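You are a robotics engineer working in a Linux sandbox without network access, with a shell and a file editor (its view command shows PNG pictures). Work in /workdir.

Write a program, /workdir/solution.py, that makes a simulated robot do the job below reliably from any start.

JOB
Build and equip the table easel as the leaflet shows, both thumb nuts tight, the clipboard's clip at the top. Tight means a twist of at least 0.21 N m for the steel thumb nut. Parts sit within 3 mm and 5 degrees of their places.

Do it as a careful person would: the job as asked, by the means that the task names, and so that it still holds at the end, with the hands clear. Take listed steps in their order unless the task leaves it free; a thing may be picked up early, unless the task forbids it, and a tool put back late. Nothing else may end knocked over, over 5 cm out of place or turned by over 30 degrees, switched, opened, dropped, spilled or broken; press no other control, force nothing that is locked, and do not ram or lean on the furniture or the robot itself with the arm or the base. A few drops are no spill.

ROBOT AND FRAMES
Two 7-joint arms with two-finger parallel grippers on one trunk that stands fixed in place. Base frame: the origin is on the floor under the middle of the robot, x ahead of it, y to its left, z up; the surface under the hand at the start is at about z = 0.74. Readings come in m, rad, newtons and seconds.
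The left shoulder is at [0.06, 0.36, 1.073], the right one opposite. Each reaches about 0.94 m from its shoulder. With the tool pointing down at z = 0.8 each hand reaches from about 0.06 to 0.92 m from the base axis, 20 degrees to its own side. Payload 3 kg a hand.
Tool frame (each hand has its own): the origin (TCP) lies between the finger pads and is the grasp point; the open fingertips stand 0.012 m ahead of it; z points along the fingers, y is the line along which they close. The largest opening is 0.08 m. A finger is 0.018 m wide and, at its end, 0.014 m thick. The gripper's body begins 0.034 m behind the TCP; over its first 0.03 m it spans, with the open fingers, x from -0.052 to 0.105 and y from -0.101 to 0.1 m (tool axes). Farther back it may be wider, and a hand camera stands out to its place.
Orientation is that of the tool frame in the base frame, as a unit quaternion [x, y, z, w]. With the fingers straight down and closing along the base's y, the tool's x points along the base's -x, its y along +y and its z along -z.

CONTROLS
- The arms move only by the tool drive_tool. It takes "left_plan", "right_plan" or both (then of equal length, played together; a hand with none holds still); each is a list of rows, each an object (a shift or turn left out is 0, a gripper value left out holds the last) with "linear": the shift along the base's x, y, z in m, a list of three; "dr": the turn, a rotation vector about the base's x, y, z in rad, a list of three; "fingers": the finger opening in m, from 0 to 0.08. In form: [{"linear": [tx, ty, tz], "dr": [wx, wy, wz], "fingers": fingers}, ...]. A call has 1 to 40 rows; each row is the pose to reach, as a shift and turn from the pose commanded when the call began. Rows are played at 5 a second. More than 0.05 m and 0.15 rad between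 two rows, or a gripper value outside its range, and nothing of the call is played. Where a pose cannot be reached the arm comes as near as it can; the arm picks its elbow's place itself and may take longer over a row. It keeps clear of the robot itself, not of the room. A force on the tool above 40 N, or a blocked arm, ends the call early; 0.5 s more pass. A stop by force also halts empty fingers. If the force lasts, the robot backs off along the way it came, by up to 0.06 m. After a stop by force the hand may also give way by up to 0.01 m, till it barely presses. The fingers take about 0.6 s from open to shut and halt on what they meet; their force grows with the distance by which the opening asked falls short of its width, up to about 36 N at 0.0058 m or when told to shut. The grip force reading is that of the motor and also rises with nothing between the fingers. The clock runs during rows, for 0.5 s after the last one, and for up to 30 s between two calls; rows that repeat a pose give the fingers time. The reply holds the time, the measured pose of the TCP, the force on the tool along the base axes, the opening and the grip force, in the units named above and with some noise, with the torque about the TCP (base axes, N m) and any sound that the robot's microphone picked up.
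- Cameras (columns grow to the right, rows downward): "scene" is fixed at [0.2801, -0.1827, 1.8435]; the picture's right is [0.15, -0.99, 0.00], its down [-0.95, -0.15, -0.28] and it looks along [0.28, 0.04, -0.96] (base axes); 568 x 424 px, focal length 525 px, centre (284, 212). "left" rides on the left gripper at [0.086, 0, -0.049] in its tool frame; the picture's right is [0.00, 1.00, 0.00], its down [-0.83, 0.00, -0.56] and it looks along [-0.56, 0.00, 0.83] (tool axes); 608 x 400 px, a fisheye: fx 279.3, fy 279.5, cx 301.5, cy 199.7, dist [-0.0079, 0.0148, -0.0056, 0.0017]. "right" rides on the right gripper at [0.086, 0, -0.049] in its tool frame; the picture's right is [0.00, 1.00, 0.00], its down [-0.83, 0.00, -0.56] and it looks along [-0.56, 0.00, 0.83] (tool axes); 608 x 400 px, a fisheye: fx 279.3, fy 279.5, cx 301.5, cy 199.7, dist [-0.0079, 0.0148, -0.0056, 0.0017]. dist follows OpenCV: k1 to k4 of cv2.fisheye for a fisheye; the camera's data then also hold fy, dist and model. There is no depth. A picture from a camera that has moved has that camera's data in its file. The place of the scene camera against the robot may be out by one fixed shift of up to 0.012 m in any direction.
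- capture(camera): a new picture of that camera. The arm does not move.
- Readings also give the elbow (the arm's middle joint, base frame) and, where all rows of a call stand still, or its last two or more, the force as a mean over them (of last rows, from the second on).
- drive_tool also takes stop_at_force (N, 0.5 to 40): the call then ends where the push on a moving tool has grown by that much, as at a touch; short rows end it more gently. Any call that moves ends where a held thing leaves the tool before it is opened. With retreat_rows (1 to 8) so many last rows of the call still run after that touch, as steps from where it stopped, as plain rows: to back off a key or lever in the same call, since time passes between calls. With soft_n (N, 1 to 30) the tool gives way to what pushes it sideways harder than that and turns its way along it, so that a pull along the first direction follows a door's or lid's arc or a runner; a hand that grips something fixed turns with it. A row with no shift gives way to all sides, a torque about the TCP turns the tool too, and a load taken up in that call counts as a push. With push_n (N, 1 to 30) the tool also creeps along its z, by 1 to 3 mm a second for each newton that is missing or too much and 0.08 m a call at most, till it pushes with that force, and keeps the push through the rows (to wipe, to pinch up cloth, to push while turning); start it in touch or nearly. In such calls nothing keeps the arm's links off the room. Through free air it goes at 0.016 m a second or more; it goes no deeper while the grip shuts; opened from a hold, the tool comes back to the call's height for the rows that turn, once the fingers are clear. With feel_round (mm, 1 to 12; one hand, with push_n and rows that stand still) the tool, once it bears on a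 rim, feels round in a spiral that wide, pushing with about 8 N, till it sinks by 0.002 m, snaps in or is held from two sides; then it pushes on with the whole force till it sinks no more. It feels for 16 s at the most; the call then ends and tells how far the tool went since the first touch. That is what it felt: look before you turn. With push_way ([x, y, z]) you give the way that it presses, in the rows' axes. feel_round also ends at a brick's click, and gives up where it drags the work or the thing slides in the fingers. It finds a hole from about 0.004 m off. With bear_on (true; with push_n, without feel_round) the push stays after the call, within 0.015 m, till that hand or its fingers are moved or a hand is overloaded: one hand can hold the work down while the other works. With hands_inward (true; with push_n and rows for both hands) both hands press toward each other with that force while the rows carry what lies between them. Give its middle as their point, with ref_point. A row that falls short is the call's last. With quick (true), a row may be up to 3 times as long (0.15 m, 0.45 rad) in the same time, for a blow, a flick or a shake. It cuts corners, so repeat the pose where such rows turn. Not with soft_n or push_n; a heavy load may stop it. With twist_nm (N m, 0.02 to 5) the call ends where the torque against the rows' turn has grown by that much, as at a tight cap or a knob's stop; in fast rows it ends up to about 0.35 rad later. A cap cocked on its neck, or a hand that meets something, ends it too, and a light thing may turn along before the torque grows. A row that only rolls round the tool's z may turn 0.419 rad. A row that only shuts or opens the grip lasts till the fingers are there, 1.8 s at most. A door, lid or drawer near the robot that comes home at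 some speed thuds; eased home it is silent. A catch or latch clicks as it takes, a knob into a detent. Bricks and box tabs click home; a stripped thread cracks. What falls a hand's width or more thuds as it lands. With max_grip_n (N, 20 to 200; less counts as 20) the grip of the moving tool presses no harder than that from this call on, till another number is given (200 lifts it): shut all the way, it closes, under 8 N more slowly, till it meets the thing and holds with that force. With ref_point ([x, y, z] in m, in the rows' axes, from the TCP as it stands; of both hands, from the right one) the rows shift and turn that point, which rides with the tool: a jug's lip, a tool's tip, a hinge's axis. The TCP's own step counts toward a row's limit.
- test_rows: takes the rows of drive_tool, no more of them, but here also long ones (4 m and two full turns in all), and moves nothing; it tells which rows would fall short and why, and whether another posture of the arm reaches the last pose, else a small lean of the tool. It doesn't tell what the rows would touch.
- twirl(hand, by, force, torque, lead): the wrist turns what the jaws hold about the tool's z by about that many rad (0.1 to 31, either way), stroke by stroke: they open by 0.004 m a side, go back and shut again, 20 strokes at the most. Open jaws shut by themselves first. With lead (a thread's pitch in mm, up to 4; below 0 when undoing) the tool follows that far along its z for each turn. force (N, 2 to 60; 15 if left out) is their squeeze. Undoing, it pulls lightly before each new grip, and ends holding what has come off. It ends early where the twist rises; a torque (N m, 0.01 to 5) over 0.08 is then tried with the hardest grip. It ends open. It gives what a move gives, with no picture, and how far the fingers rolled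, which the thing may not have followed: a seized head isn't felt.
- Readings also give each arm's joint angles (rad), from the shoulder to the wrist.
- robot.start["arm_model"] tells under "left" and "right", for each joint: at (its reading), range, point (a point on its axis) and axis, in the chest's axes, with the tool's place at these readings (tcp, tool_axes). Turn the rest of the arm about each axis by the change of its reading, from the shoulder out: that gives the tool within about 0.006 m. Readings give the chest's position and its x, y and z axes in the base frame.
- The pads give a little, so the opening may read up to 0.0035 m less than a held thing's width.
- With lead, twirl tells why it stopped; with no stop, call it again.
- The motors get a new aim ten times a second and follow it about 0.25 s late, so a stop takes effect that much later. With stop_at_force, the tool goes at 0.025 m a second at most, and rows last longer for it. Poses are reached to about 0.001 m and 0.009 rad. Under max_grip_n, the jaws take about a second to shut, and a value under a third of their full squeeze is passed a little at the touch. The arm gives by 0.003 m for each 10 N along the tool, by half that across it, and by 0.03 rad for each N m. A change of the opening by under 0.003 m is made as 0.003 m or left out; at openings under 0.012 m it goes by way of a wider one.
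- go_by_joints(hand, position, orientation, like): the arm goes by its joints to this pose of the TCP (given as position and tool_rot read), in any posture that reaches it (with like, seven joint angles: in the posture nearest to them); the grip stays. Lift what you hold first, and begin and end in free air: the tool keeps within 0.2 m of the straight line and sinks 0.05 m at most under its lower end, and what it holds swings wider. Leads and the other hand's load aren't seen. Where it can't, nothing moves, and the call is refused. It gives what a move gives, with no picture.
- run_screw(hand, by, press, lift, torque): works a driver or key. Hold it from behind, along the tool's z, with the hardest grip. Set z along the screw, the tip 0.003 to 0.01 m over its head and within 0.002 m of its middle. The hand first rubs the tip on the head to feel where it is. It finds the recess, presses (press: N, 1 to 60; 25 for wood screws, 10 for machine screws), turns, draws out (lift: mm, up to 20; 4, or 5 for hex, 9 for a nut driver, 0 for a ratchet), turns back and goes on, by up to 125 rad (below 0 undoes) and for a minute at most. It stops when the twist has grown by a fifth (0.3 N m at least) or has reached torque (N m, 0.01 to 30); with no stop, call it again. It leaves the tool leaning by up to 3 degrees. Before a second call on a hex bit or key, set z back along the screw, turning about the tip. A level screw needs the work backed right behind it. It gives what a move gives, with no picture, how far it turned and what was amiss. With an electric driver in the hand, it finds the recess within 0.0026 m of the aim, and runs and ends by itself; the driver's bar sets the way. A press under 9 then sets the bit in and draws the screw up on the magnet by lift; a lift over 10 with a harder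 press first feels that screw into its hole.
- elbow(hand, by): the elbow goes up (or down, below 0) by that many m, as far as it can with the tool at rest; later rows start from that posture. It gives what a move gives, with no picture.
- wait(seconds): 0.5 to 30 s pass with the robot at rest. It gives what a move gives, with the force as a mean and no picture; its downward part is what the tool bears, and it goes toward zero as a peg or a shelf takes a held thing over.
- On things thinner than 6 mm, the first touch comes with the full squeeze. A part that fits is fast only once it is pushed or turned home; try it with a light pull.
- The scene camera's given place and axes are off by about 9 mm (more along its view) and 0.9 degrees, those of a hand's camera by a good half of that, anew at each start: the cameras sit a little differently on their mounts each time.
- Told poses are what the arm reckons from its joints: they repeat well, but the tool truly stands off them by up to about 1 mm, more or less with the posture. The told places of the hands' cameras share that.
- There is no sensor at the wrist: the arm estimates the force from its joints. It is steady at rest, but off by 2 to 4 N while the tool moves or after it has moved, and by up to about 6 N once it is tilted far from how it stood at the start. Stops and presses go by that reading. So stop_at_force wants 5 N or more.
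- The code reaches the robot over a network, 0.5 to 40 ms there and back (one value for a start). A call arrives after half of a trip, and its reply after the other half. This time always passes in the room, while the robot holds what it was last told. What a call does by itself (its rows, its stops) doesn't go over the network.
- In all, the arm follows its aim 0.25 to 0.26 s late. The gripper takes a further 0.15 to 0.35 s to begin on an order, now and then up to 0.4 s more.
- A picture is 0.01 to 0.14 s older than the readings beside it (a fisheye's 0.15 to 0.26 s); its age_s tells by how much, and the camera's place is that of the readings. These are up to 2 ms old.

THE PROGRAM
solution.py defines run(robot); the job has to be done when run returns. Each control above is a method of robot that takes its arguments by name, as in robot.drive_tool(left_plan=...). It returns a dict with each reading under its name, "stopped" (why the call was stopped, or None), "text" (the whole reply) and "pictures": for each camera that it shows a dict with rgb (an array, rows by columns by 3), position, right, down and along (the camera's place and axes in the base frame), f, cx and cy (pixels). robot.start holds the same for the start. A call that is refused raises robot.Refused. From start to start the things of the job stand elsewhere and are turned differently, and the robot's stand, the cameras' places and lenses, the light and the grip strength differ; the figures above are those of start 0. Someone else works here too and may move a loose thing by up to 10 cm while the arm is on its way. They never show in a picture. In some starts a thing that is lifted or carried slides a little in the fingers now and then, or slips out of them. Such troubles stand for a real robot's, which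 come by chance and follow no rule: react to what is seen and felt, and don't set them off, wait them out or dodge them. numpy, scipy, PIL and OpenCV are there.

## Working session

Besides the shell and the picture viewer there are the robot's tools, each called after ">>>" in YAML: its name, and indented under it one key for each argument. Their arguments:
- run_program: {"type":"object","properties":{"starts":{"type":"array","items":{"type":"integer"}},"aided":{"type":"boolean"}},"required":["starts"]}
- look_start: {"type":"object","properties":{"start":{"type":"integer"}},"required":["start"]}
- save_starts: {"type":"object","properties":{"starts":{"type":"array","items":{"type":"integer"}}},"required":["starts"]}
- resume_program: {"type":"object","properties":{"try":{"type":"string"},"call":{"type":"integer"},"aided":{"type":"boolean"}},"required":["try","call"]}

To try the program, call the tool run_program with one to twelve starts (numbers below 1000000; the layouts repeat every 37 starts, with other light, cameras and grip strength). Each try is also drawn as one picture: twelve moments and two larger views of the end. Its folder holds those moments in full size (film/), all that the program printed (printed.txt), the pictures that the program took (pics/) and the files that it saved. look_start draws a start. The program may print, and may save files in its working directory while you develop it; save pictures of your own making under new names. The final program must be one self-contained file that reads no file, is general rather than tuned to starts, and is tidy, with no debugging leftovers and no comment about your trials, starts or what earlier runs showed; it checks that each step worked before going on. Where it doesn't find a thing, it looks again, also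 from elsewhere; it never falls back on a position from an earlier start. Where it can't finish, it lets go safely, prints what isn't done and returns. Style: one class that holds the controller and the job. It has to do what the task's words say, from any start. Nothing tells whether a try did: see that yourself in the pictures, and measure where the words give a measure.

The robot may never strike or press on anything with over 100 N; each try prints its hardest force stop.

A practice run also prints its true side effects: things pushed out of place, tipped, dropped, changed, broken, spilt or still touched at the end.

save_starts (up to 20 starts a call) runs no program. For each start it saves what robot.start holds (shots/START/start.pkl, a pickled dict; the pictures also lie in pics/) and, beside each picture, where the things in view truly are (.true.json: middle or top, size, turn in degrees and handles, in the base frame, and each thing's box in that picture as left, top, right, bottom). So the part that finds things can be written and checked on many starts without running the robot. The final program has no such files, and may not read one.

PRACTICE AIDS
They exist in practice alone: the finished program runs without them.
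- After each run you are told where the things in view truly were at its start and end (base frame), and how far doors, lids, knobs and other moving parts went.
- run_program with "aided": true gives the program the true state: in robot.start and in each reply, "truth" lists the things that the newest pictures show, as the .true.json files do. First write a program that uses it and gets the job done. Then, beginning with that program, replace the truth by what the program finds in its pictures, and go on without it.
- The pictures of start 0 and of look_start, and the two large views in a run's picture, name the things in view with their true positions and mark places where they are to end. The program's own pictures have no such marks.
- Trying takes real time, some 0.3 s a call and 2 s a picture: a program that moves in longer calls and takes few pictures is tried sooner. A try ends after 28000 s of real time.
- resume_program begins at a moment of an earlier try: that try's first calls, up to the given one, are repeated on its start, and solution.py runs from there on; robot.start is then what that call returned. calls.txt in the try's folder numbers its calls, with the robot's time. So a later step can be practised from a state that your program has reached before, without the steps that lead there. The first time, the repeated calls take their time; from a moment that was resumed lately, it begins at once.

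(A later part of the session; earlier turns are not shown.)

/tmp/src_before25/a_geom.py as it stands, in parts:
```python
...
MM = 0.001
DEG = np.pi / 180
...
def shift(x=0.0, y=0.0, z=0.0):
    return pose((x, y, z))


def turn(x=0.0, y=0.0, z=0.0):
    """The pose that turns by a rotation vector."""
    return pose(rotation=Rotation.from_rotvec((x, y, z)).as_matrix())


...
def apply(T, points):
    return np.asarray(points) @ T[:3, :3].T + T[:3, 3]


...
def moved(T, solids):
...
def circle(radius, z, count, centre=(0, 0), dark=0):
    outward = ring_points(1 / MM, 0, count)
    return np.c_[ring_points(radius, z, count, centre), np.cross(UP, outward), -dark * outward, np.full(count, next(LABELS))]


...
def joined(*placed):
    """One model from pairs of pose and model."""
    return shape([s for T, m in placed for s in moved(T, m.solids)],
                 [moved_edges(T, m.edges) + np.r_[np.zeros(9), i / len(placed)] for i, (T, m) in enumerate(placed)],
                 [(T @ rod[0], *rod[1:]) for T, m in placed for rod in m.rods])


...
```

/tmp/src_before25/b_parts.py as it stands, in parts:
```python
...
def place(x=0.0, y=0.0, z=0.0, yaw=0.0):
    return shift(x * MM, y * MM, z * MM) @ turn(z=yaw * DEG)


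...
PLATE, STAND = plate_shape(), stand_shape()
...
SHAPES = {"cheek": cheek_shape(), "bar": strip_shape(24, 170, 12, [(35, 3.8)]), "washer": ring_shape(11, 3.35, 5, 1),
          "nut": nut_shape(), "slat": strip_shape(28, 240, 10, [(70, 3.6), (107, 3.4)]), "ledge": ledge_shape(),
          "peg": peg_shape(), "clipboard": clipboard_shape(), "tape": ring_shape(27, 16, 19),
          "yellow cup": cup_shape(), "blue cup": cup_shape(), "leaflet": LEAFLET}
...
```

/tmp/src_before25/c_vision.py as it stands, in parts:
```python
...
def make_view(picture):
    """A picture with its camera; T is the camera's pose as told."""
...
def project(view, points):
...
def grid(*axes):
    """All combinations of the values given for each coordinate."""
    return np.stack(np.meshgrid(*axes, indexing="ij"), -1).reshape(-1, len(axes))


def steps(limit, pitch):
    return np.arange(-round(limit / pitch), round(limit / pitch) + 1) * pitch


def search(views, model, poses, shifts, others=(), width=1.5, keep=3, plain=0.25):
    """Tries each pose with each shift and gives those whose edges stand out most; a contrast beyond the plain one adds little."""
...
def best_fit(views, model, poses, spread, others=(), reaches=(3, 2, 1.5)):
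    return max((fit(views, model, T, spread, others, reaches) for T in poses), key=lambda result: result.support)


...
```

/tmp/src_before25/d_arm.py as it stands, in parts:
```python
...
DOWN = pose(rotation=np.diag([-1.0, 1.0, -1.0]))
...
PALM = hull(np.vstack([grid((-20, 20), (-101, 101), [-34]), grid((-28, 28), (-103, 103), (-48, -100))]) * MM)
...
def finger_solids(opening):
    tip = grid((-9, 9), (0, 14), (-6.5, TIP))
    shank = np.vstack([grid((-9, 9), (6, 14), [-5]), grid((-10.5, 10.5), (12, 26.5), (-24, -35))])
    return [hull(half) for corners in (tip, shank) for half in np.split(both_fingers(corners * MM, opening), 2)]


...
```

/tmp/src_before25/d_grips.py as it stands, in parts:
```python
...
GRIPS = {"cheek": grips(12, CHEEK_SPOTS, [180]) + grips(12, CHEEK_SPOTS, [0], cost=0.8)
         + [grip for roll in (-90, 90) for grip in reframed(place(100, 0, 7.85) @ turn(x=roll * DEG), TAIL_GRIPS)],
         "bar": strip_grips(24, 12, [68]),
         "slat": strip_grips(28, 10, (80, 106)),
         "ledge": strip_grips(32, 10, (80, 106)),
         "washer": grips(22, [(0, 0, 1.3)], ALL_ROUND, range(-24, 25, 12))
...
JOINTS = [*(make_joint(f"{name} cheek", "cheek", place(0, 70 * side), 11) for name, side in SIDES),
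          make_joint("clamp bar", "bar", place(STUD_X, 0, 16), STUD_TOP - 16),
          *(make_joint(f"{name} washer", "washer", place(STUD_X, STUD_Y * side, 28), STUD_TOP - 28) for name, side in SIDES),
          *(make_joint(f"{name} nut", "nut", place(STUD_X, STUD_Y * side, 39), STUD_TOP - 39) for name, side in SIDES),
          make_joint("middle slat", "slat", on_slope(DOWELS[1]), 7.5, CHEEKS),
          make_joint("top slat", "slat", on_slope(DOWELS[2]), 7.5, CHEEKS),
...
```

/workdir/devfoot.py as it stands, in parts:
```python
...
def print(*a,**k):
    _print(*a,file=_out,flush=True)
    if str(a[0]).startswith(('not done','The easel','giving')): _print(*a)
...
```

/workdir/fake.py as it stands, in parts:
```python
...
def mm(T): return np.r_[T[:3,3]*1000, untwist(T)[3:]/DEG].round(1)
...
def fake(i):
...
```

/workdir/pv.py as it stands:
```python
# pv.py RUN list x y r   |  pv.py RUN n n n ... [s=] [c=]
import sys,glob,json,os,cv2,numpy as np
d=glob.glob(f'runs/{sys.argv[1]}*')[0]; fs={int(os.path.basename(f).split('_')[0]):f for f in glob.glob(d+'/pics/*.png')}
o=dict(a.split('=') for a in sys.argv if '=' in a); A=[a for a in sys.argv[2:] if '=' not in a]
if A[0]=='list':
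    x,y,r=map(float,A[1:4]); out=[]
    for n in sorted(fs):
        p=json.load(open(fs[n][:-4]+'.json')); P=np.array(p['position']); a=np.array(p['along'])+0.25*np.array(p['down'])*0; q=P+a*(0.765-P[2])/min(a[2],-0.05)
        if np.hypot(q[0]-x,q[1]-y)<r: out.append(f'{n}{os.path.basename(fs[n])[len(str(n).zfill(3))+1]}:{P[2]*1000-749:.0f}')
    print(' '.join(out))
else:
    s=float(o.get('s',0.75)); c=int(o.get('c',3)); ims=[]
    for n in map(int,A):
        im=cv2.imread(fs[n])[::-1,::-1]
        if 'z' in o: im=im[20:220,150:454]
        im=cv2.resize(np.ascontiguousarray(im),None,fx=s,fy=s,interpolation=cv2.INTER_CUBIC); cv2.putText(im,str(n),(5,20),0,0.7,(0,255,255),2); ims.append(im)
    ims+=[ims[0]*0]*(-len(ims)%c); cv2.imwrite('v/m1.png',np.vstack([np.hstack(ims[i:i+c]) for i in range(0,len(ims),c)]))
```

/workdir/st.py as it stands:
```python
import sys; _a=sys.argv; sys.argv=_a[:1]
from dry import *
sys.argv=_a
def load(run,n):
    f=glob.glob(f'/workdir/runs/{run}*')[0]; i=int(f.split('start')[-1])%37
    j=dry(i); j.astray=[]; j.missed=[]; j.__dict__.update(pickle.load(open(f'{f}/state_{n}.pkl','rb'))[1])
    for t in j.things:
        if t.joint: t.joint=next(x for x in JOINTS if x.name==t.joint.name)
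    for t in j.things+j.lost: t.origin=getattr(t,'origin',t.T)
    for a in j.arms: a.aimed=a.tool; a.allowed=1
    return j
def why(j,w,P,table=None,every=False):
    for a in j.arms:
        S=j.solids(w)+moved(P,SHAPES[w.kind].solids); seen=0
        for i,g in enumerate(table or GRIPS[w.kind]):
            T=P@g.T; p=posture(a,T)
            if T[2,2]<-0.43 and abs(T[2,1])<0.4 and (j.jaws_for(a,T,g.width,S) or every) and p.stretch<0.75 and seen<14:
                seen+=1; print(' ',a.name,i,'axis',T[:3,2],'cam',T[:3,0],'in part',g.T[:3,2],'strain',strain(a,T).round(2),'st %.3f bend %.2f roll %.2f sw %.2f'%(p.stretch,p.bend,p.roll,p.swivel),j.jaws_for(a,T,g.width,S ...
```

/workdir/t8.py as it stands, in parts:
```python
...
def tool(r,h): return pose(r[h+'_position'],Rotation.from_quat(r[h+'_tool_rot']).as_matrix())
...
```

View /workdir/runs/043_start164/film.png

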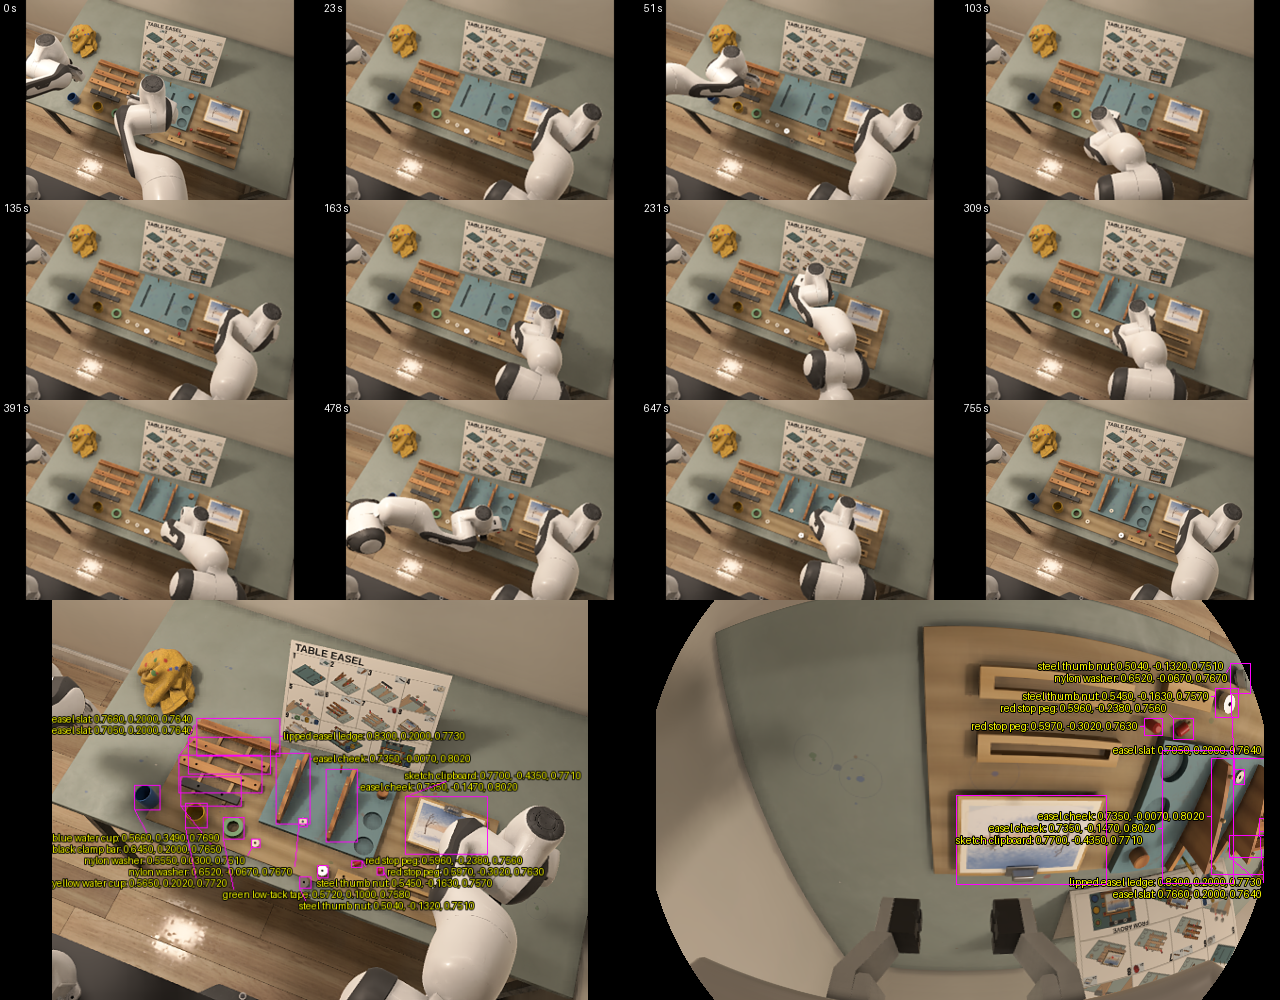

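View /workdir/runs/043_start167/film.png

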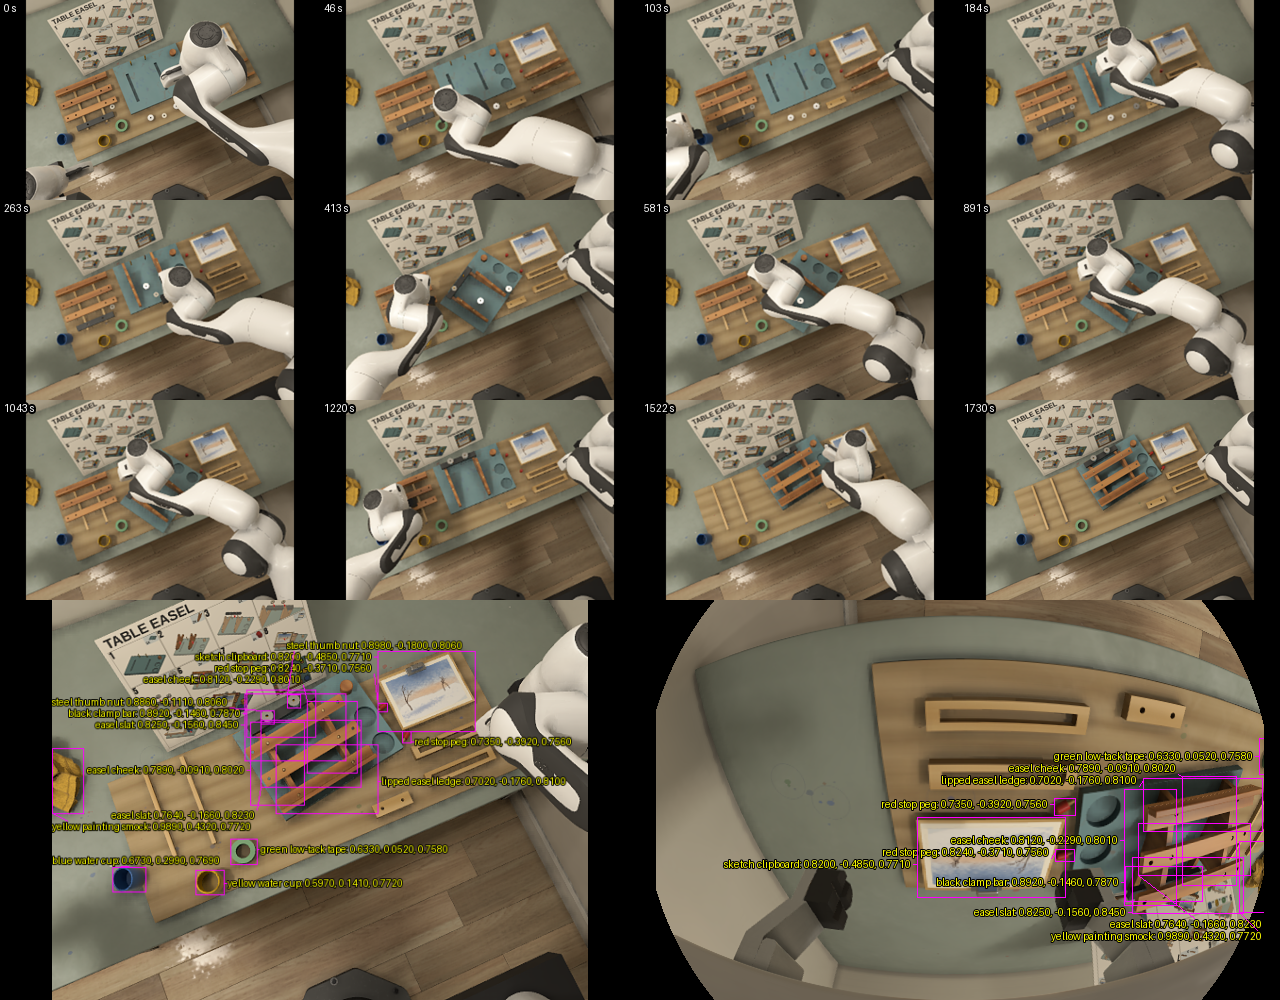

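```bash
cd /workdir; cat src/d_grips.py src/d_stances.py; ls runs/043_start164/pics | grep png | tr '\n' ' '
```

```text
# ---------------------------------------------------------------- grips and seats

def grips(width, spots, headings, leans=range(-36, 37, 6), force=36, cost=0.0, back=0.0):
    """Tool poses in a part's frame.

    A spot is (x, y, height of the fingertips) in mm; the first is the best.  The TCP stays back from it by so many mm.
    """
    rows = []
    for rank, (x, y, z) in enumerate(spots):
        for heading, lean in grid(headings, leans):
            height = z + (TIP - back) * np.cos(lean * DEG) + 9 * abs(np.sin(lean * DEG))
            rows.append(Record(T=place(x, y, height, heading) @ turn(y=lean * DEG) @ DOWN @ shift(z=-back * MM), force=force,
                               width=width * MM, cost=cost + 0.25 * np.sqrt(rank) + (lean / 24) ** 2))
    return rows


def skew_grips(width, height, depths, leans, force=36):
    """Grips for a round part that lies on its side: the fingertips reach so deep past a point on its axis."""
    return [Record(T=place(0, 0, height, heading) @ turn(y=side * lean * DEG) @ DOWN @ shift(z=(depth - TIP) * MM),
                   force=force, width=width * MM, cost=2 + lean / 45 + (7 - depth) / 4)
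            for depth, lean, side, heading in grid(depths, leans, (-1, 1), (0, 180))]


def reframed(T, table):
    """Grips that are given in another frame."""
    return [Record(**{**vars(grip), "T": T @ grip.T}) for grip in table]


def strip_grips(width, thickness, ends):
    """Grips across a strip near its middle or near its ends, and grips for when it has rolled onto its side."""
    ends = [side * y for y in ends for side in (-1, 1)]
    on_side = grips(thickness, [(0, y, 0) for y in (-50, 50, *ends)], (-90, 90), range(-30, 31, 10), cost=1)
    return (grips(width, [(0, y, z) for z in (-2, 1) for y in (0, -20, 20, -40, 40)], (-90, 90))
            + grips(width, [(0, y, 1) for y in ends], (-90, 90), range(-30, 31, 10), cost=3)
            + [grip for roll in (-90, 90) for grip in reframed(place(z=thickness / 2) @ turn(y=roll * DEG), on_side)])


def overturned(kind):
    return about(middle_of(kind), turn(y=np.pi))


ALL_ROUND = np.arange(0, 360, 15)
CHEEK_SPOTS = [(10, 0, 42), (10, 0, 50)]
TAIL_GRIPS = grips(15.7, [(x, 0, z) for z in (-4.5, -2) for x in (0, 10)], (0, 180), range(-30, 31, 10), cost=1)
GRIPS = {"cheek": grips(12, CHEEK_SPOTS, [180]) + grips(12, CHEEK_SPOTS, [0], cost=0.8)
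         + [grip for roll in (-90, 90) for grip in reframed(place(100, 0, 7.85) @ turn(x=roll * DEG), TAIL_GRIPS)],
         "bar": strip_grips(24, 12, [68]),
         "slat": strip_grips(28, 10, (80, 106)),
         "ledge": strip_grips(32, 10, (80, 106)),
         "washer": grips(22, [(0, 0, 1.3)], ALL_ROUND, range(-24, 25, 12))
         + [grip for height in (2.5, 8, -3) for grip in skew_grips(22, height, [5], (45, 65, 90))],
         "nut": grips(26.6, [(0, 0, 6.5), (0, 0, 2)], ALL_ROUND, range(-36, 37, 12))
         + skew_grips(26.6, 11.5, (7, 3), (45, 54, 70, 90, 105))
         + reframed(overturned("nut"), grips(26.6, [(0, 0, 0.8)], ALL_ROUND, (-50, 0, 50), back=5)),
         "peg": grips(13.6, [(0, 0, 12), (0, 0, 16)], ALL_ROUND, range(-36, 37, 12))
         + skew_grips(13.6, 17, [-0.7], [45]) + skew_grips(13.6, 18.3, [0.7], [54]) + skew_grips(13.6, 18, [3], [66.5])
         + skew_grips(13.6, 16, (5.3, 3), (75, 83, 90, 97, 105))
         + reframed(overturned("peg"), grips(13.6, [(0, 0, 2)], ALL_ROUND, (-50, 50), back=5)),
         "clipboard": grips(9.5, [(58.2, 0, 10)], (-90, 90)) + grips(29, [(58.2, 0, 10)], (0, 180), range(-42, 43, 6), cost=0.5),
         "tape": grips(54, [(0, 0, 3), (0, 0, 8)], ALL_ROUND, range(-24, 25, 12), force=25)
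         + grips(54, [(0, 0, 4)], ALL_ROUND, (-35, 35), force=25, cost=1, back=4) + skew_grips(54, 9.5, [9], (45, 65, 90), 25),
         **{kind: grips(50, [(0, 0, 24), (0, 0, 30)], ALL_ROUND, range(-24, 25, 8), force=20)
            + grips(50, [(0, 0, 32)], ALL_ROUND, (-35, 35), force=25, cost=1, back=8)
            + skew_grips(50, 30, (10, 7), (45, 60, 90), force=25) + skew_grips(50, 17, (10, 7), (90, 110, 130), force=25) for kind in CUPS}}
# How far a part may sink between the pads and still be held.
SAG = {"cheek": 0.014}
# Tilts at which a part may be let go, each with the tilt at which it then comes to rest.
SETTLING = {"nut": ((0, 0), (24, 0), (90, 90), (108, 90)), "peg": ((0, 0), (90, 90)),
            "washer": ((0, 0), (25, 0), (60, 0)), "tape": ((0, 0), (25, 0), (55, 0)),
            **{kind: ((0, 0), (24, 0), (90, 90)) for kind in CUPS}}
# Poses to drag a part: the shut fingers press on its top; the ledge is pinched by its lip, however the hand leans.
PRESSES = grips(0, [(0, 0, 0), *ring_points(4.5, 0, 8) / MM], ALL_ROUND, range(-24, 25, 12))
DRAGS = {"clipboard": grips(0, [(x, 0, 4.8) for x in (-10, -25)], (0, 180), range(-48, 49, 6)),
         **{kind: grips(0, [(0, y, z) for y in (0, 20, -20, 42, -42)], (0, 180, -12, 168, 12, 192), range(-48, 49, 6))
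            for kind, z in (("bar", 12), ("slat", 10))},
         "ledge": [Record(T=place(-13, y, 26) @ turn(y=-lean * DEG) @ turn(z=heading * DEG) @ DOWN, width=30 * MM,
                          cost=(lean / 12) ** 2 + abs(y) / 100)
                   for y, lean, heading in grid(steps(110, 22), np.arange(0, 37, 3), (-90, 90))]}
# Grips by which the plate is slid: on the wall between its recesses, or on a cheek.
HANDLES = {"plate": grips(24, [(-40, -164, -10)], (-90, 90), range(-30, 31, 10)),
           "cheek": grips(12, [(-55, 0, 18), (10, 0, 42)], (0, 180), range(-30, 31, 10))}


def drags_for(thing):
    """The holds with which a thing can be dragged as it lies.  A peg follows best with the fingers' seam across it."""
    upright = thing.T[2, 2] > 0.5
    if thing.kind in ("washer", "nut") or thing.kind in ("peg", "cheek") and not upright:
        top = max(apply(thing.T, s.corners)[:, 2].max() for s in SHAPES[thing.kind].solids)
        presses = reframed(inv(thing.T) @ shift(*apply(thing.T, middle_of(thing.kind))[:2], top), PRESSES)
        for press in presses if thing.kind == "peg" else []:
            press.cost += 3 * (1 - abs(press.T[2, 1]))
        return presses
    return DRAGS.get(thing.kind, []) if upright else []


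def alike(kind):
    """The turns that leave a part as it was."""
    angles = ALL_ROUND if kind in ROUND else (0, 180) if kind in ("bar", "slat") else (0,)
    return [place(yaw=a) for a in angles]


def make_joint(name, kind, seat, entry, hosts=()):
    """A part's place in the plate's frame, how far it sinks in there (mm), and the joints that carry it."""
    return Record(name=name, kind=kind, seat=seat, entry=entry * MM, hosts=hosts)


CHEEKS = ("left cheek", "right cheek")
SIDES = (("left", 1), ("right", -1))
JOINTS = [*(make_joint(f"{name} cheek", "cheek", place(0, 70 * side), 11) for name, side in SIDES),
          make_joint("clamp bar", "bar", place(STUD_X, 0, 16), STUD_TOP - 16),
          *(make_joint(f"{name} washer", "washer", place(STUD_X, STUD_Y * side, 28), STUD_TOP - 28) for name, side in SIDES),
          *(make_joint(f"{name} nut", "nut", place(STUD_X, STUD_Y * side, 39), STUD_TOP - 39) for name, side in SIDES),
          make_joint("middle slat", "slat", on_slope(DOWELS[1]), 7.5, CHEEKS),
          make_joint("top slat", "slat", on_slope(DOWELS[2]), 7.5, CHEEKS),
          make_joint("ledge", "ledge", on_slope(DOWELS[0]), 7.5, CHEEKS),
          *(make_joint(f"{name} peg", "peg", on_slope(DOWELS[2]) @ place(0, 107 * side, 1), 9, ("top slat",)) for name, side in SIDES),
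          make_joint("clipboard", "clipboard", on_slope(DOWELS[0]) @ place(62.5, 0, 10), 18, ("ledge",)),
          make_joint("tape", "tape", place(80, -164), 20),
          make_joint("yellow cup", "yellow cup", place(-2, -164, -12), 12),
          make_joint("blue cup", "blue cup", place(-78, -164, -12), 12)]
NUT_SEAT, NUT_GRIP, PITCH = 33 * MM, 19.5 * MM, 1.0 * MM
NUT_JOINTS = [joint for joint in JOINTS if joint.kind == "nut"]
# ---------------------------------------------------------------- stances of the plate
# Where the studs or the post are out of reach, the plate is slid and turned on the mat for a while.

STANCE_AXES = np.arange(-180, 41, 5), np.arange(-100, 61, 5), np.arange(-10, 91, 2.5)
STANCES = np.array([place(x, y, 0, yaw) for x, y, yaw in grid(*STANCE_AXES)]).reshape(*map(len, STANCE_AXES), 4, 4)
STRIDES = norm(grid(*[(-1, 0, 1)] * 3), axis=1).reshape(3, 3, 3)
PLATE_RIM = rectangle((-112, 124.6), (-198, 122), 0, 8)[:, :3]
# Points of the plate that must stay over the mat, since parts are pressed in there.
PLATE_LOADS = np.array([(x * MM, y * MM, 0, 1) for x, y in ((STUD_X, STUD_Y), (38, 107), (-50, 0), (-40, -164))])


def stance_of(T):
    return np.r_[T[:2, 3] / MM, yaw_of(T) / DEG]


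def nearest_stance(T):
    return tuple(np.abs(axis - value).argmin() for axis, value in zip(STANCE_AXES, stance_of(T)))


def cells_near(cell, reach):
    return tuple(slice(max(0, i - reach), i + reach + 1) for i in cell)


def in_plate_way(plates, T, kind):
    """For each pose of the plate, whether a round thing at T is too near it."""
    offset = apply(T, middle_of(kind))[:2] - plates[..., :2, 3]
    local = np.einsum("...ji,...j->...i", plates[..., :2, :2], offset) - PLATE.solids[0].middle[:2]
    outside = np.maximum(np.abs(local) - np.ptp(PLATE_RIM, axis=0)[:2] / 2, 0)
    radius = SHAPES[kind].solids[0].radius if T[2, 2] < 0.99 else np.abs(SHAPES[kind].edges[:, 0]).max()
    return norm(outside, axis=-1) < radius + 7 * MM


def wrenching(way, point):
    """The largest twist that a hand at a point of the plate needs to slide it along a way, for each newton of its friction."""
    centre, spread = np.array([6, -25, 0]) * MM, 0.11
    moves = np.array([untwist(pose(-centre) @ inv(A) @ B @ pose(centre)) for A, B in zip(way, way[1:])])
    forces = unit(moves[:, [0, 1, 5]] * (1, 1, spread))
    return np.abs(spread * forces[:, 2] + np.cross(centre - point, forces * (1, 1, 0))[:, 2]).max()


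def plate_way(cost, goal, start):
    """Poses that lead from the start to a stance, down the slope of the cost and smoothed."""
    padded, cells = np.pad(cost, 1, constant_values=np.inf), [np.array(goal)]
    while cost[tuple(cells[-1])] > 0:
        nearby = padded[cells_near(cells[-1] + 1, 1)] + np.where(STRIDES > 0, STRIDES, np.inf)
        cells.append(cells[-1] + np.unravel_index(nearby.argmin(), nearby.shape) - 1)
    way = np.array([[axis[i] for axis, i in zip(STANCE_AXES, cell)] for cell in cells[::-1]])
    way = np.vstack([stance_of(start), ndimage.uniform_filter1d(way, 3, axis=0, mode="nearest")[1:-1], way[-1]])
    return np.array([place(x, y, 0, yaw) for x, y, yaw in way])
000_left.png 000_right.png 000_scene.png 003_left.png 004_right.png 008_left.png 011_left.png 015_right.png 018_right.png 020_right.png 023_right.png 025_right.png 029_left.png 032_left.png 036_right.png 038_right.png 041_right.png 043_right.png 046_right.png 049_right.png 052_right.png 054_right.png 057_right.png 059_right.png 063_left.png 066_left.png 071_right.png 077_right.png 080_right.png 082_right.png 084_right.png 086_right.png 090_right.png 092_right.png 098_right.png 101_right.png 103_right.png 105_right.png 108_right.png 111_right.png 116_right.png 122_right.png 124_right.png 126_right.png 129_right.png 134_right.png 136_right.png 139_right.png 142_right.png 144_right.png 147_right.png 152_right.png 154_right.png 157_right.png 159_right.png 162_right.png 164_right.png 170_right.png 172_right.png 175_right.png 177_right.png 179_right.png 182_right.png 187_right.png 189_right.png 194_right.png 199_left.png 204_left.png 206_left.png 212_left.png 215_right.png 220_right.png 222_right.png 228_right.png 
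```

```bash
cd /workdir && python pv.py 043_start164 116 122 124 126 129 134 136 139 142 144 147 152 154 157 159 162 164 170 172 175 177 179 182 187 s=0.9 c=5 z=1 && cp v/m1.png v/a164.png; ls runs/043_start167/pics | grep png | tail -60 | tr '\n' ' '
```

```text
587_right.png 589_right.png 591_right.png 594_right.png 596_right.png 598_right.png 600_right.png 602_right.png 604_right.png 606_right.png 608_right.png 610_right.png 612_right.png 614_right.png 618_right.png 620_right.png 624_right.png 626_right.png 628_right.png 630_right.png 632_right.png 634_right.png 637_right.png 640_left.png 646_left.png 648_left.png 650_left.png 652_left.png 655_left.png 657_left.png 662_left.png 664_left.png 666_left.png 668_left.png 671_left.png 673_left.png 681_left.png 683_left.png 685_left.png 690_left.png 692_left.png 694_left.png 696_left.png 699_left.png 704_left.png 709_right.png 712_right.png 714_right.png 716_right.png 719_left.png 724_left.png 726_left.png 728_left.png 730_left.png 733_left.png 736_right.png 738_right.png 741_right.png 743_right.png 746_right.png 
```

View /workdir/v/a164.png

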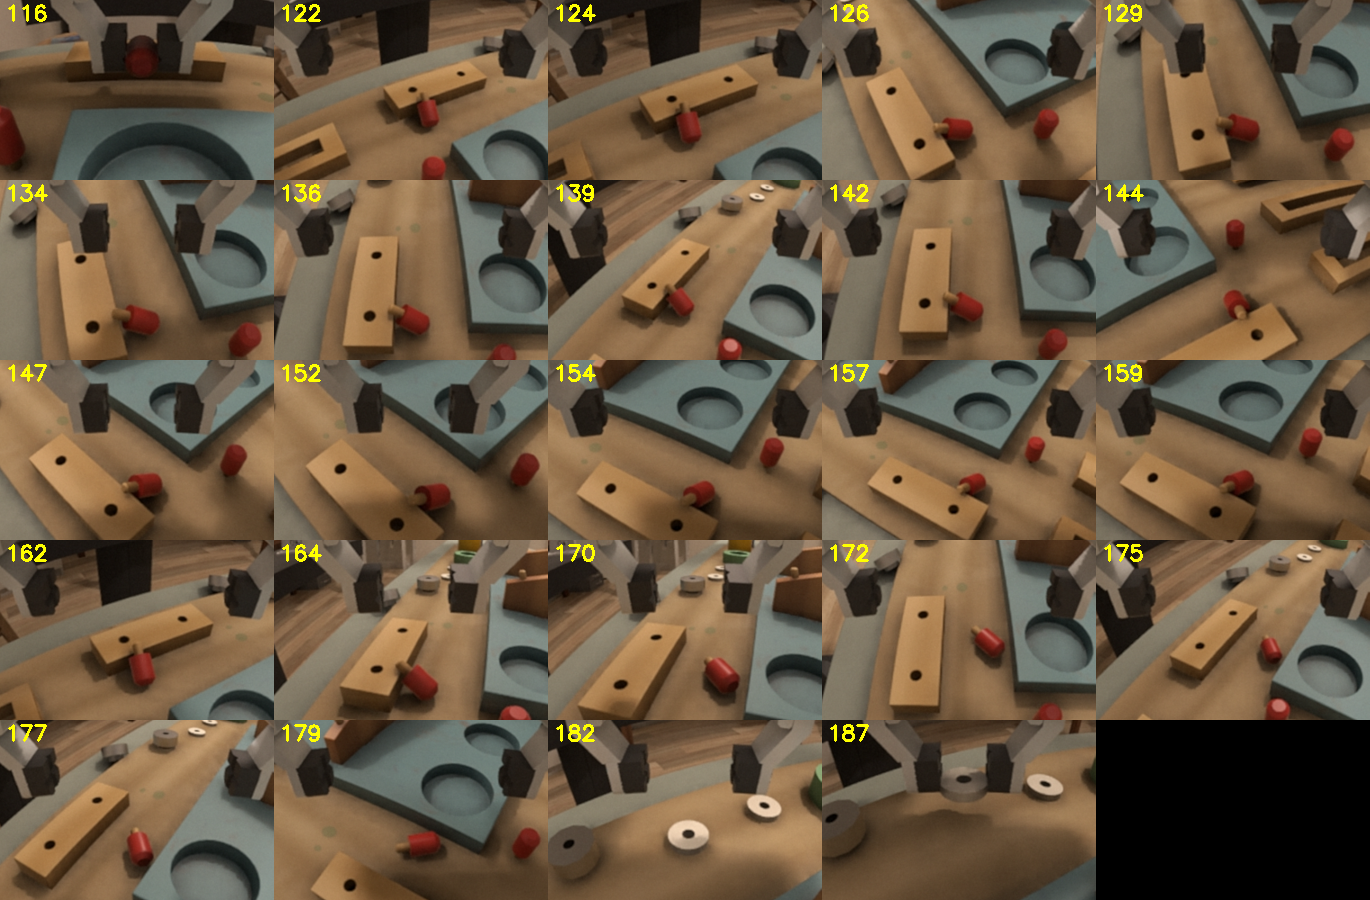

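```bash
cd /workdir && python pv.py 043_start167 671 673 681 683 685 690 692 694 696 699 704 709 s=0.56 c=4 && cp v/m1.png v/a167.png; python - <<'EOF'
import json,glob,numpy as np
for n in (673,681,683,685,690,692,694,696,699,704,709,712,714,716,719):
    f=glob.glob(f'/workdir/runs/043_start167/pics/{n}_*.json')[0]; p=json.load(open(f))
    print(n,np.round(np.array(p['position'])*1000),np.round(p['along'],2),np.round(p['right'],2))
EOF
sed -n '630,680p' runs/043_start167/calls.txt | tr '\n' ';'
```

```text
673 [847. 346. 866.] [ 0.21 -0.56 -0.8 ] [ 0.97 -0.    0.26]
681 [798. 345. 866.] [ 0.2  -0.57 -0.8 ] [ 0.97 -0.01  0.25]
683 [758. 274. 934.] [ 0.28 -0.48 -0.83] [0.87 0.5  0.  ]
685 [834. 284. 847.] [ 0.01 -0.65 -0.76] [1.   0.   0.01]
690 [834. 280. 830.] [ 0.   -0.64 -0.76] [ 1.    0.01 -0.01]
692 [669.   3. 861.] [ 0.25 -0.64 -0.72] [ 0.94 -0.02  0.34]
694 [658.  -3. 851.] [ 0.32 -0.69 -0.65] [0.93 0.09 0.36]
696 [658.  -3. 851.] [ 0.32 -0.69 -0.65] [0.93 0.09 0.36]
699 [581.  33. 804.] [ 0.07 -0.77 -0.63] [1.   0.04 0.05]
704 [579.  48. 809.] [ 0.06 -0.84 -0.54] [1.   0.02 0.08]
709 [ 650. -123. 1019.] [ 0.56  0.   -0.83] [-0.01  1.   -0.  ]
712 [ 581. -168.  983.] [ 0.56 -0.   -0.83] [-0.  1. -0.]
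714 [ 658. -158. 1018.] [ 0.56 -0.   -0.83] [-0.  1. -0.]
716 [ 596. -169.  995.] [ 0.56 -0.   -0.83] [ 0.  1. -0.]
719 [586.  28. 837.] [ 0.   -0.64 -0.76] [ 1.    0.01 -0.  ]
630 1303.8 s capture;631 1304.8 s drive_tool;632 1306.9 s drive_tool;633 1308.5 s drive_tool;634 1310.4 s drive_tool;635 1310.5 s capture;636 1328.2 s drive_tool;637 1328.3 s capture;638 1330.9 s drive_tool;639 1330.9 s capture;640 1333.0 s drive_tool;641 1333.0 s capture;642 1334.8 s drive_tool;643 1340.4 s drive_tool;644 1340.4 s capture;645 1341.9 s drive_tool;646 1344.0 s drive_tool;647 1345.4 s drive_tool;648 1347.1 s drive_tool;649 1347.2 s capture;650 1348.3 s drive_tool;651 1355.1 s drive_tool;652 1358.9 s drive_tool;653 1358.9 s capture;654 1360.6 s drive_tool;655 1362.6 s drive_tool;656 1362.6 s capture;657 1366.9 s drive_tool;658 1366.9 s capture;659 1368.7 s drive_tool;660 1368.7 s capture;661 1373.7 s drive_tool;662 1380.6 s drive_tool;663 1380.6 s capture;664 1381.6 s drive_tool;665 1383.7 s drive_tool;666 1385.3 s drive_tool;667 1387.0 s drive_tool;668 1387.1 s capture;669 1393.7 s drive_tool;670 1393.8 s capture;671 1395.2 s drive_tool;672 1395.2 s capture;673 1398.1 s drive_tool;674 1398.1 s capture;675 1399.6 s drive_tool;676 1401.3 s drive_tool;677 1401.4 s capture;678 1409.0 s drive_tool;679 1412.9 s drive_tool;680 1413.0 s capture;
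```

View /workdir/v/a167.png

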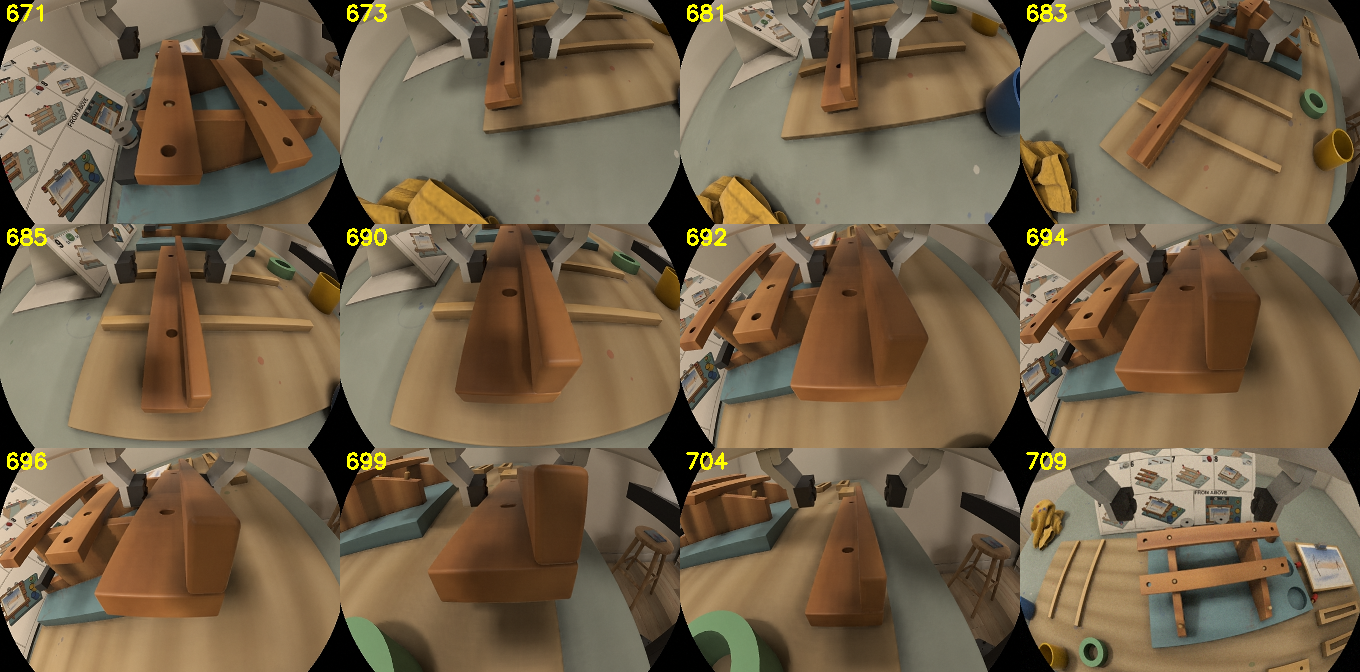

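```bash
cd /workdir && cat src/b_parts.py | sed -n 1,122p | grep -n -i "STAND\|RACKED\|RESTS\|MAT\|peg\|ROOM" | cut -c1-220; sed -n 20,60p dry.py | cut -c1-240; cat > r167a.py <<'EOF'
from st import *
import json,os
from PIL import Image
j=fake(19); a=j.arms[0]
def pic(n,run='043_start167'):
    f=glob.glob(f'runs/{run}/pics/{n:03d}_*.png')[0]
    p=json.load(open(f[:-4]+'.json')); p['rgb']=np.array(Image.open(f).convert('RGB')); v=make_view(p)
    v.tool=v.T@inv(a.mount); v.blinds=moved(v.tool,finger_solids(0.034)+[PALM]); return v
M=SHAPES['ledge']
for n in (690,692,694,699):
    v=pic(n); best=None
    G=[g for g in GRIPS['ledge'] if abs(g.width-0.032)<1e-4 and abs(g.T[1,3])<0.06 and abs(g.T[2,2])>0.999 and g.T[1,0]>0.9 and g.T[2,3]<0.012 and abs(g.T[1,3])<1e-3]
    poses=[v.tool@turn(y=d*DEG)@inv(g.T)@shift(y=y*MM) for g in G for d in range(-27,28,3) for y in range(-60,61,10)]
    P=search([v],M,poses,grid(steps(0.006,0.003),steps(0.006,0.003),steps(0.009,0.003)),[],2)
    e=best_fit([v],M,P,(5,10,5,5,3,3),[],(6,4,3,2,1.5))
    print(n,round(e.support,2),'ledge rel stand',mm(inv(j.stand)@e.T),'tool in ledge',mm(inv(e.T)@v.tool@inv(DOWN)@turn(z=np.pi/2)),'y axis',e.T[:3,1])
EOF
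python r167a.py
```

```text
6:MAT, TABLE = -16.0, -25.0
21:    edges = [box_edges((-112, 124.6), (-198, 122), (MAT, 0), 6), circle(15.3, 20, 24, (80, -164))]
24:    solids = [box((-112, 124.6), (-198, 122), (MAT, 0)), cylinder(15.3, (0, 20), (80, -164))]
80:def peg_shape():
91:def stand_shape():
92:    """The mat with its rails, holders and peg block, in the frame that the plate has at first."""
93:    boxes = [((-210, 130), (-487, 412), (TABLE, MAT)), ((-190, -160), (-212, -122), (MAT, -2))]
94:    boxes += [((-100, 125), (y - 5, y + 5), (MAT, -6)) for y in (232, 322)]
95:    boxes += [((x - 16, x + 16), (-430, -262), (MAT, 0)) for x in (-155, -85)]
96:    boxes += [((-20, 110), (-447, -267), (MAT, -6))]
101:PLATE, STAND = plate_shape(), stand_shape()
103:ROOM = [box((-255, 600), (-765, 900), (TABLE - 40, TABLE)), box((-600, 600), (-800, -765), (TABLE, 700)),
109:          "peg": peg_shape(), "clipboard": clipboard_shape(), "tape": ring_shape(27, 16, 19),
111:RACKED = [("cheek", place(-85, -346, 0, -90)), ("cheek", place(-155, -346, 0, -90)), ("bar", place(-80, 277, -6)),
114:RESTS = [("clipboard", place(10, -357, -6)), ("clipboard", place(-120, -355)),
115:         ("peg", place(-148, -425)), ("peg", place(-78, -425))]
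    def measure_load(s,*a,**k): pass
    def measure_thing(s,*a,**k): return True
    def ease_in(s,joint,arm,seat): s.go(arm,s.aim(arm,seat)); return True
    def find_missing(s):
        for t in s.lost: s.things.append(t); s.lay(t,s.rest)
        s.lost=[]
    def inspect(s): s.checked=True
    def trace(s,tag,*a):
        if tag in('shelve',): s.log.append(f'shelve {a[0]} {a[1][0]} {a[2][:3].round().astype(int)}'+(f' tilt {a[2][3:].round()}' if norm(a[2][3:5])>5 else '')); s.rest=a[4]
        if tag=='handover': s.log.append(f'handover {a}')
        if tag=='drag': s.log.append(f'drag {a[0]} {a[1][0]} {(a[2][:2]*1000).round()}')
        if tag=='handle': s.log.append(f'by {a[0][0]} {a[1][:3].round().astype(int)} {a[2]}')
        if tag=='DONE' and s.mounted(a[0]): pickle.dump({k:v for k,v in s.__dict__.items() if k!='robot'},open(f'/workdir/v/dry_{s.i}.pkl','wb'))
        if tag=='way': s.log.append(f'PLATE {a[1][[0,1,5]]}')
        if tag=='stroke' and (a[1]<16 or VERB): s.log.append(f'stroke {a[0][0]} {a[1]}')
        if tag=='DONE' and VERB: print(f'  {a[0]} t={s.t:.0f} cpu={time.process_time()-s.c0:.0f}',s.log); s.log.clear()
def dry(i,resume=False):
    j=fake(i); j.__class__=Dry; j.log=[]; j.t=0; j.ready=True; j.expect=0; j.robot.Refused=KeyError; j.i=i
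    if resume:
        j.__dict__.update(pickle.load(open(f'/workdir/v/dry_{i}.pkl','rb')))
        for t in j.things:
            if t.joint: t.joint=next(x for x in JOINTS if x.name==t.joint.name)
    j.c0=time.process_time(); return j
for i in map(int,[a for a in sys.argv[1:] if a.isdigit()]):
    j=dry(i,'-r' in sys.argv)
    print(i,mm(j.plate)[:2],flush=True)
    try: j.run()
    except Exception: traceback.print_exc()
    print(f'   t={j.t:.0f} cpu={time.process_time()-j.c0:.0f}','; '.join(j.log),flush=True)
690 0.41 ledge rel stand [ 60.  349.8  28.3   6.9   1.4  -1.2] tool in ledge [  0.4 -34.2   2.2 -12.7  -1.    1.8] y axis [0.02 0.99 0.12]
692 0.4 ledge rel stand [-83.8  20.8  56.3   8.7 -19.6   0.1] tool in ledge [ -9.2  18.8   3.  -14.5  -0.4   0.2] y axis [-0.03  0.99  0.15]
694 0.33 ledge rel stand [-92.2  71.8  60.6   4.7 -20.8   6.4] tool in ledge [ -8.8 -39.8   3.8 -15.2  -0.   -0. ] y axis [-0.12  0.99  0.06]
699 0.23 ledge rel stand [-184.9  105.7   19.5    6.1   -8.4    3.8] tool in ledge [ -6.5 -42.1   3.5 -22.7   5.9  -0.2] y axis [-0.07  0.99  0.1 ]
```

```bash
cd /workdir && cat > r167b.py <<'EOF'
from st import *
from dev import tile, draw
import json,os,cv2
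from PIL import Image
j=fake(19); a=j.arms[0]
def pic(n,run='043_start167'):
    f=glob.glob(f'runs/{run}/pics/{n:03d}_*.png')[0]
    p=json.load(open(f[:-4]+'.json')); p['rgb']=np.array(Image.open(f).convert('RGB')); v=make_view(p)
    v.tool=v.T@inv(a.mount); v.blinds=moved(v.tool,finger_solids(0.034)+[PALM]); return v
parts=[(jt.seat,SHAPES[jt.kind]) for jt in JOINTS if jt.kind in('cheek','slat','bar')]
easel=joined((np.eye(4),PLATE),*parts)
ims=[]
for n in (685,690,692,694,696,699):
    v=pic(n); im=v.rgb.copy() if hasattr(v,'rgb') else np.array(Image.open(glob.glob(f'runs/043_start167/pics/{n:03d}_*.png')[0]).convert('RGB'))
    for P,c in ((j.stand,(0,255,0)),(j.stand@place(15.6,-34.6,0,9),(255,0,255))):
        uv=project(v,apply(P,easel.edges[:,:3]))
        uv=uv[0] if isinstance(uv,tuple) else uv
        for x,y in uv[:,:2]:
            if 0<=x<608 and 0<=y<400: cv2.circle(im,(int(x),int(y)),1,c,-1)
    im=np.ascontiguousarray(im[::-1,::-1,::-1]); cv2.putText(im,str(n),(5,20),0,0.7,(0,255,255),2); ims.append(im)
    print(n,mm(inv(j.stand)@v.tool)[:3],v.tool[:3,2])
cv2.imwrite('v/m1.png',np.vstack([np.hstack(ims[2:4]),np.hstack(ims[4:6])]))
EOF
grep -n "^def " src/a_geom.py src/c_vision.py | cut -c1-120 | grep -i "proj\|pix"; python r167b.py
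```

```text
src/c_vision.py:18:def project(view, points):
src/c_vision.py:28:def rays(view, pixels):
src/c_vision.py:40:def in_frame(view, pixels, margin=4):
src/c_vision.py:48:def sample(image, pixels):
685 [ 60.  319.5  43.4] [ 0.   -0.11 -0.99]
690 [ 59.8 315.6  26.4] [-0.01 -0.1  -0.99]
692 [-94.   39.1  58.8] [ 0.34 -0.1  -0.94]
694 [-96.8  31.2  58.6] [ 0.37 -0.16 -0.91]
696 [-96.8  31.1  58.7] [ 0.37 -0.16 -0.91]
699 [-188.7   63.2   17.8] [ 0.06 -0.29 -0.96]
```

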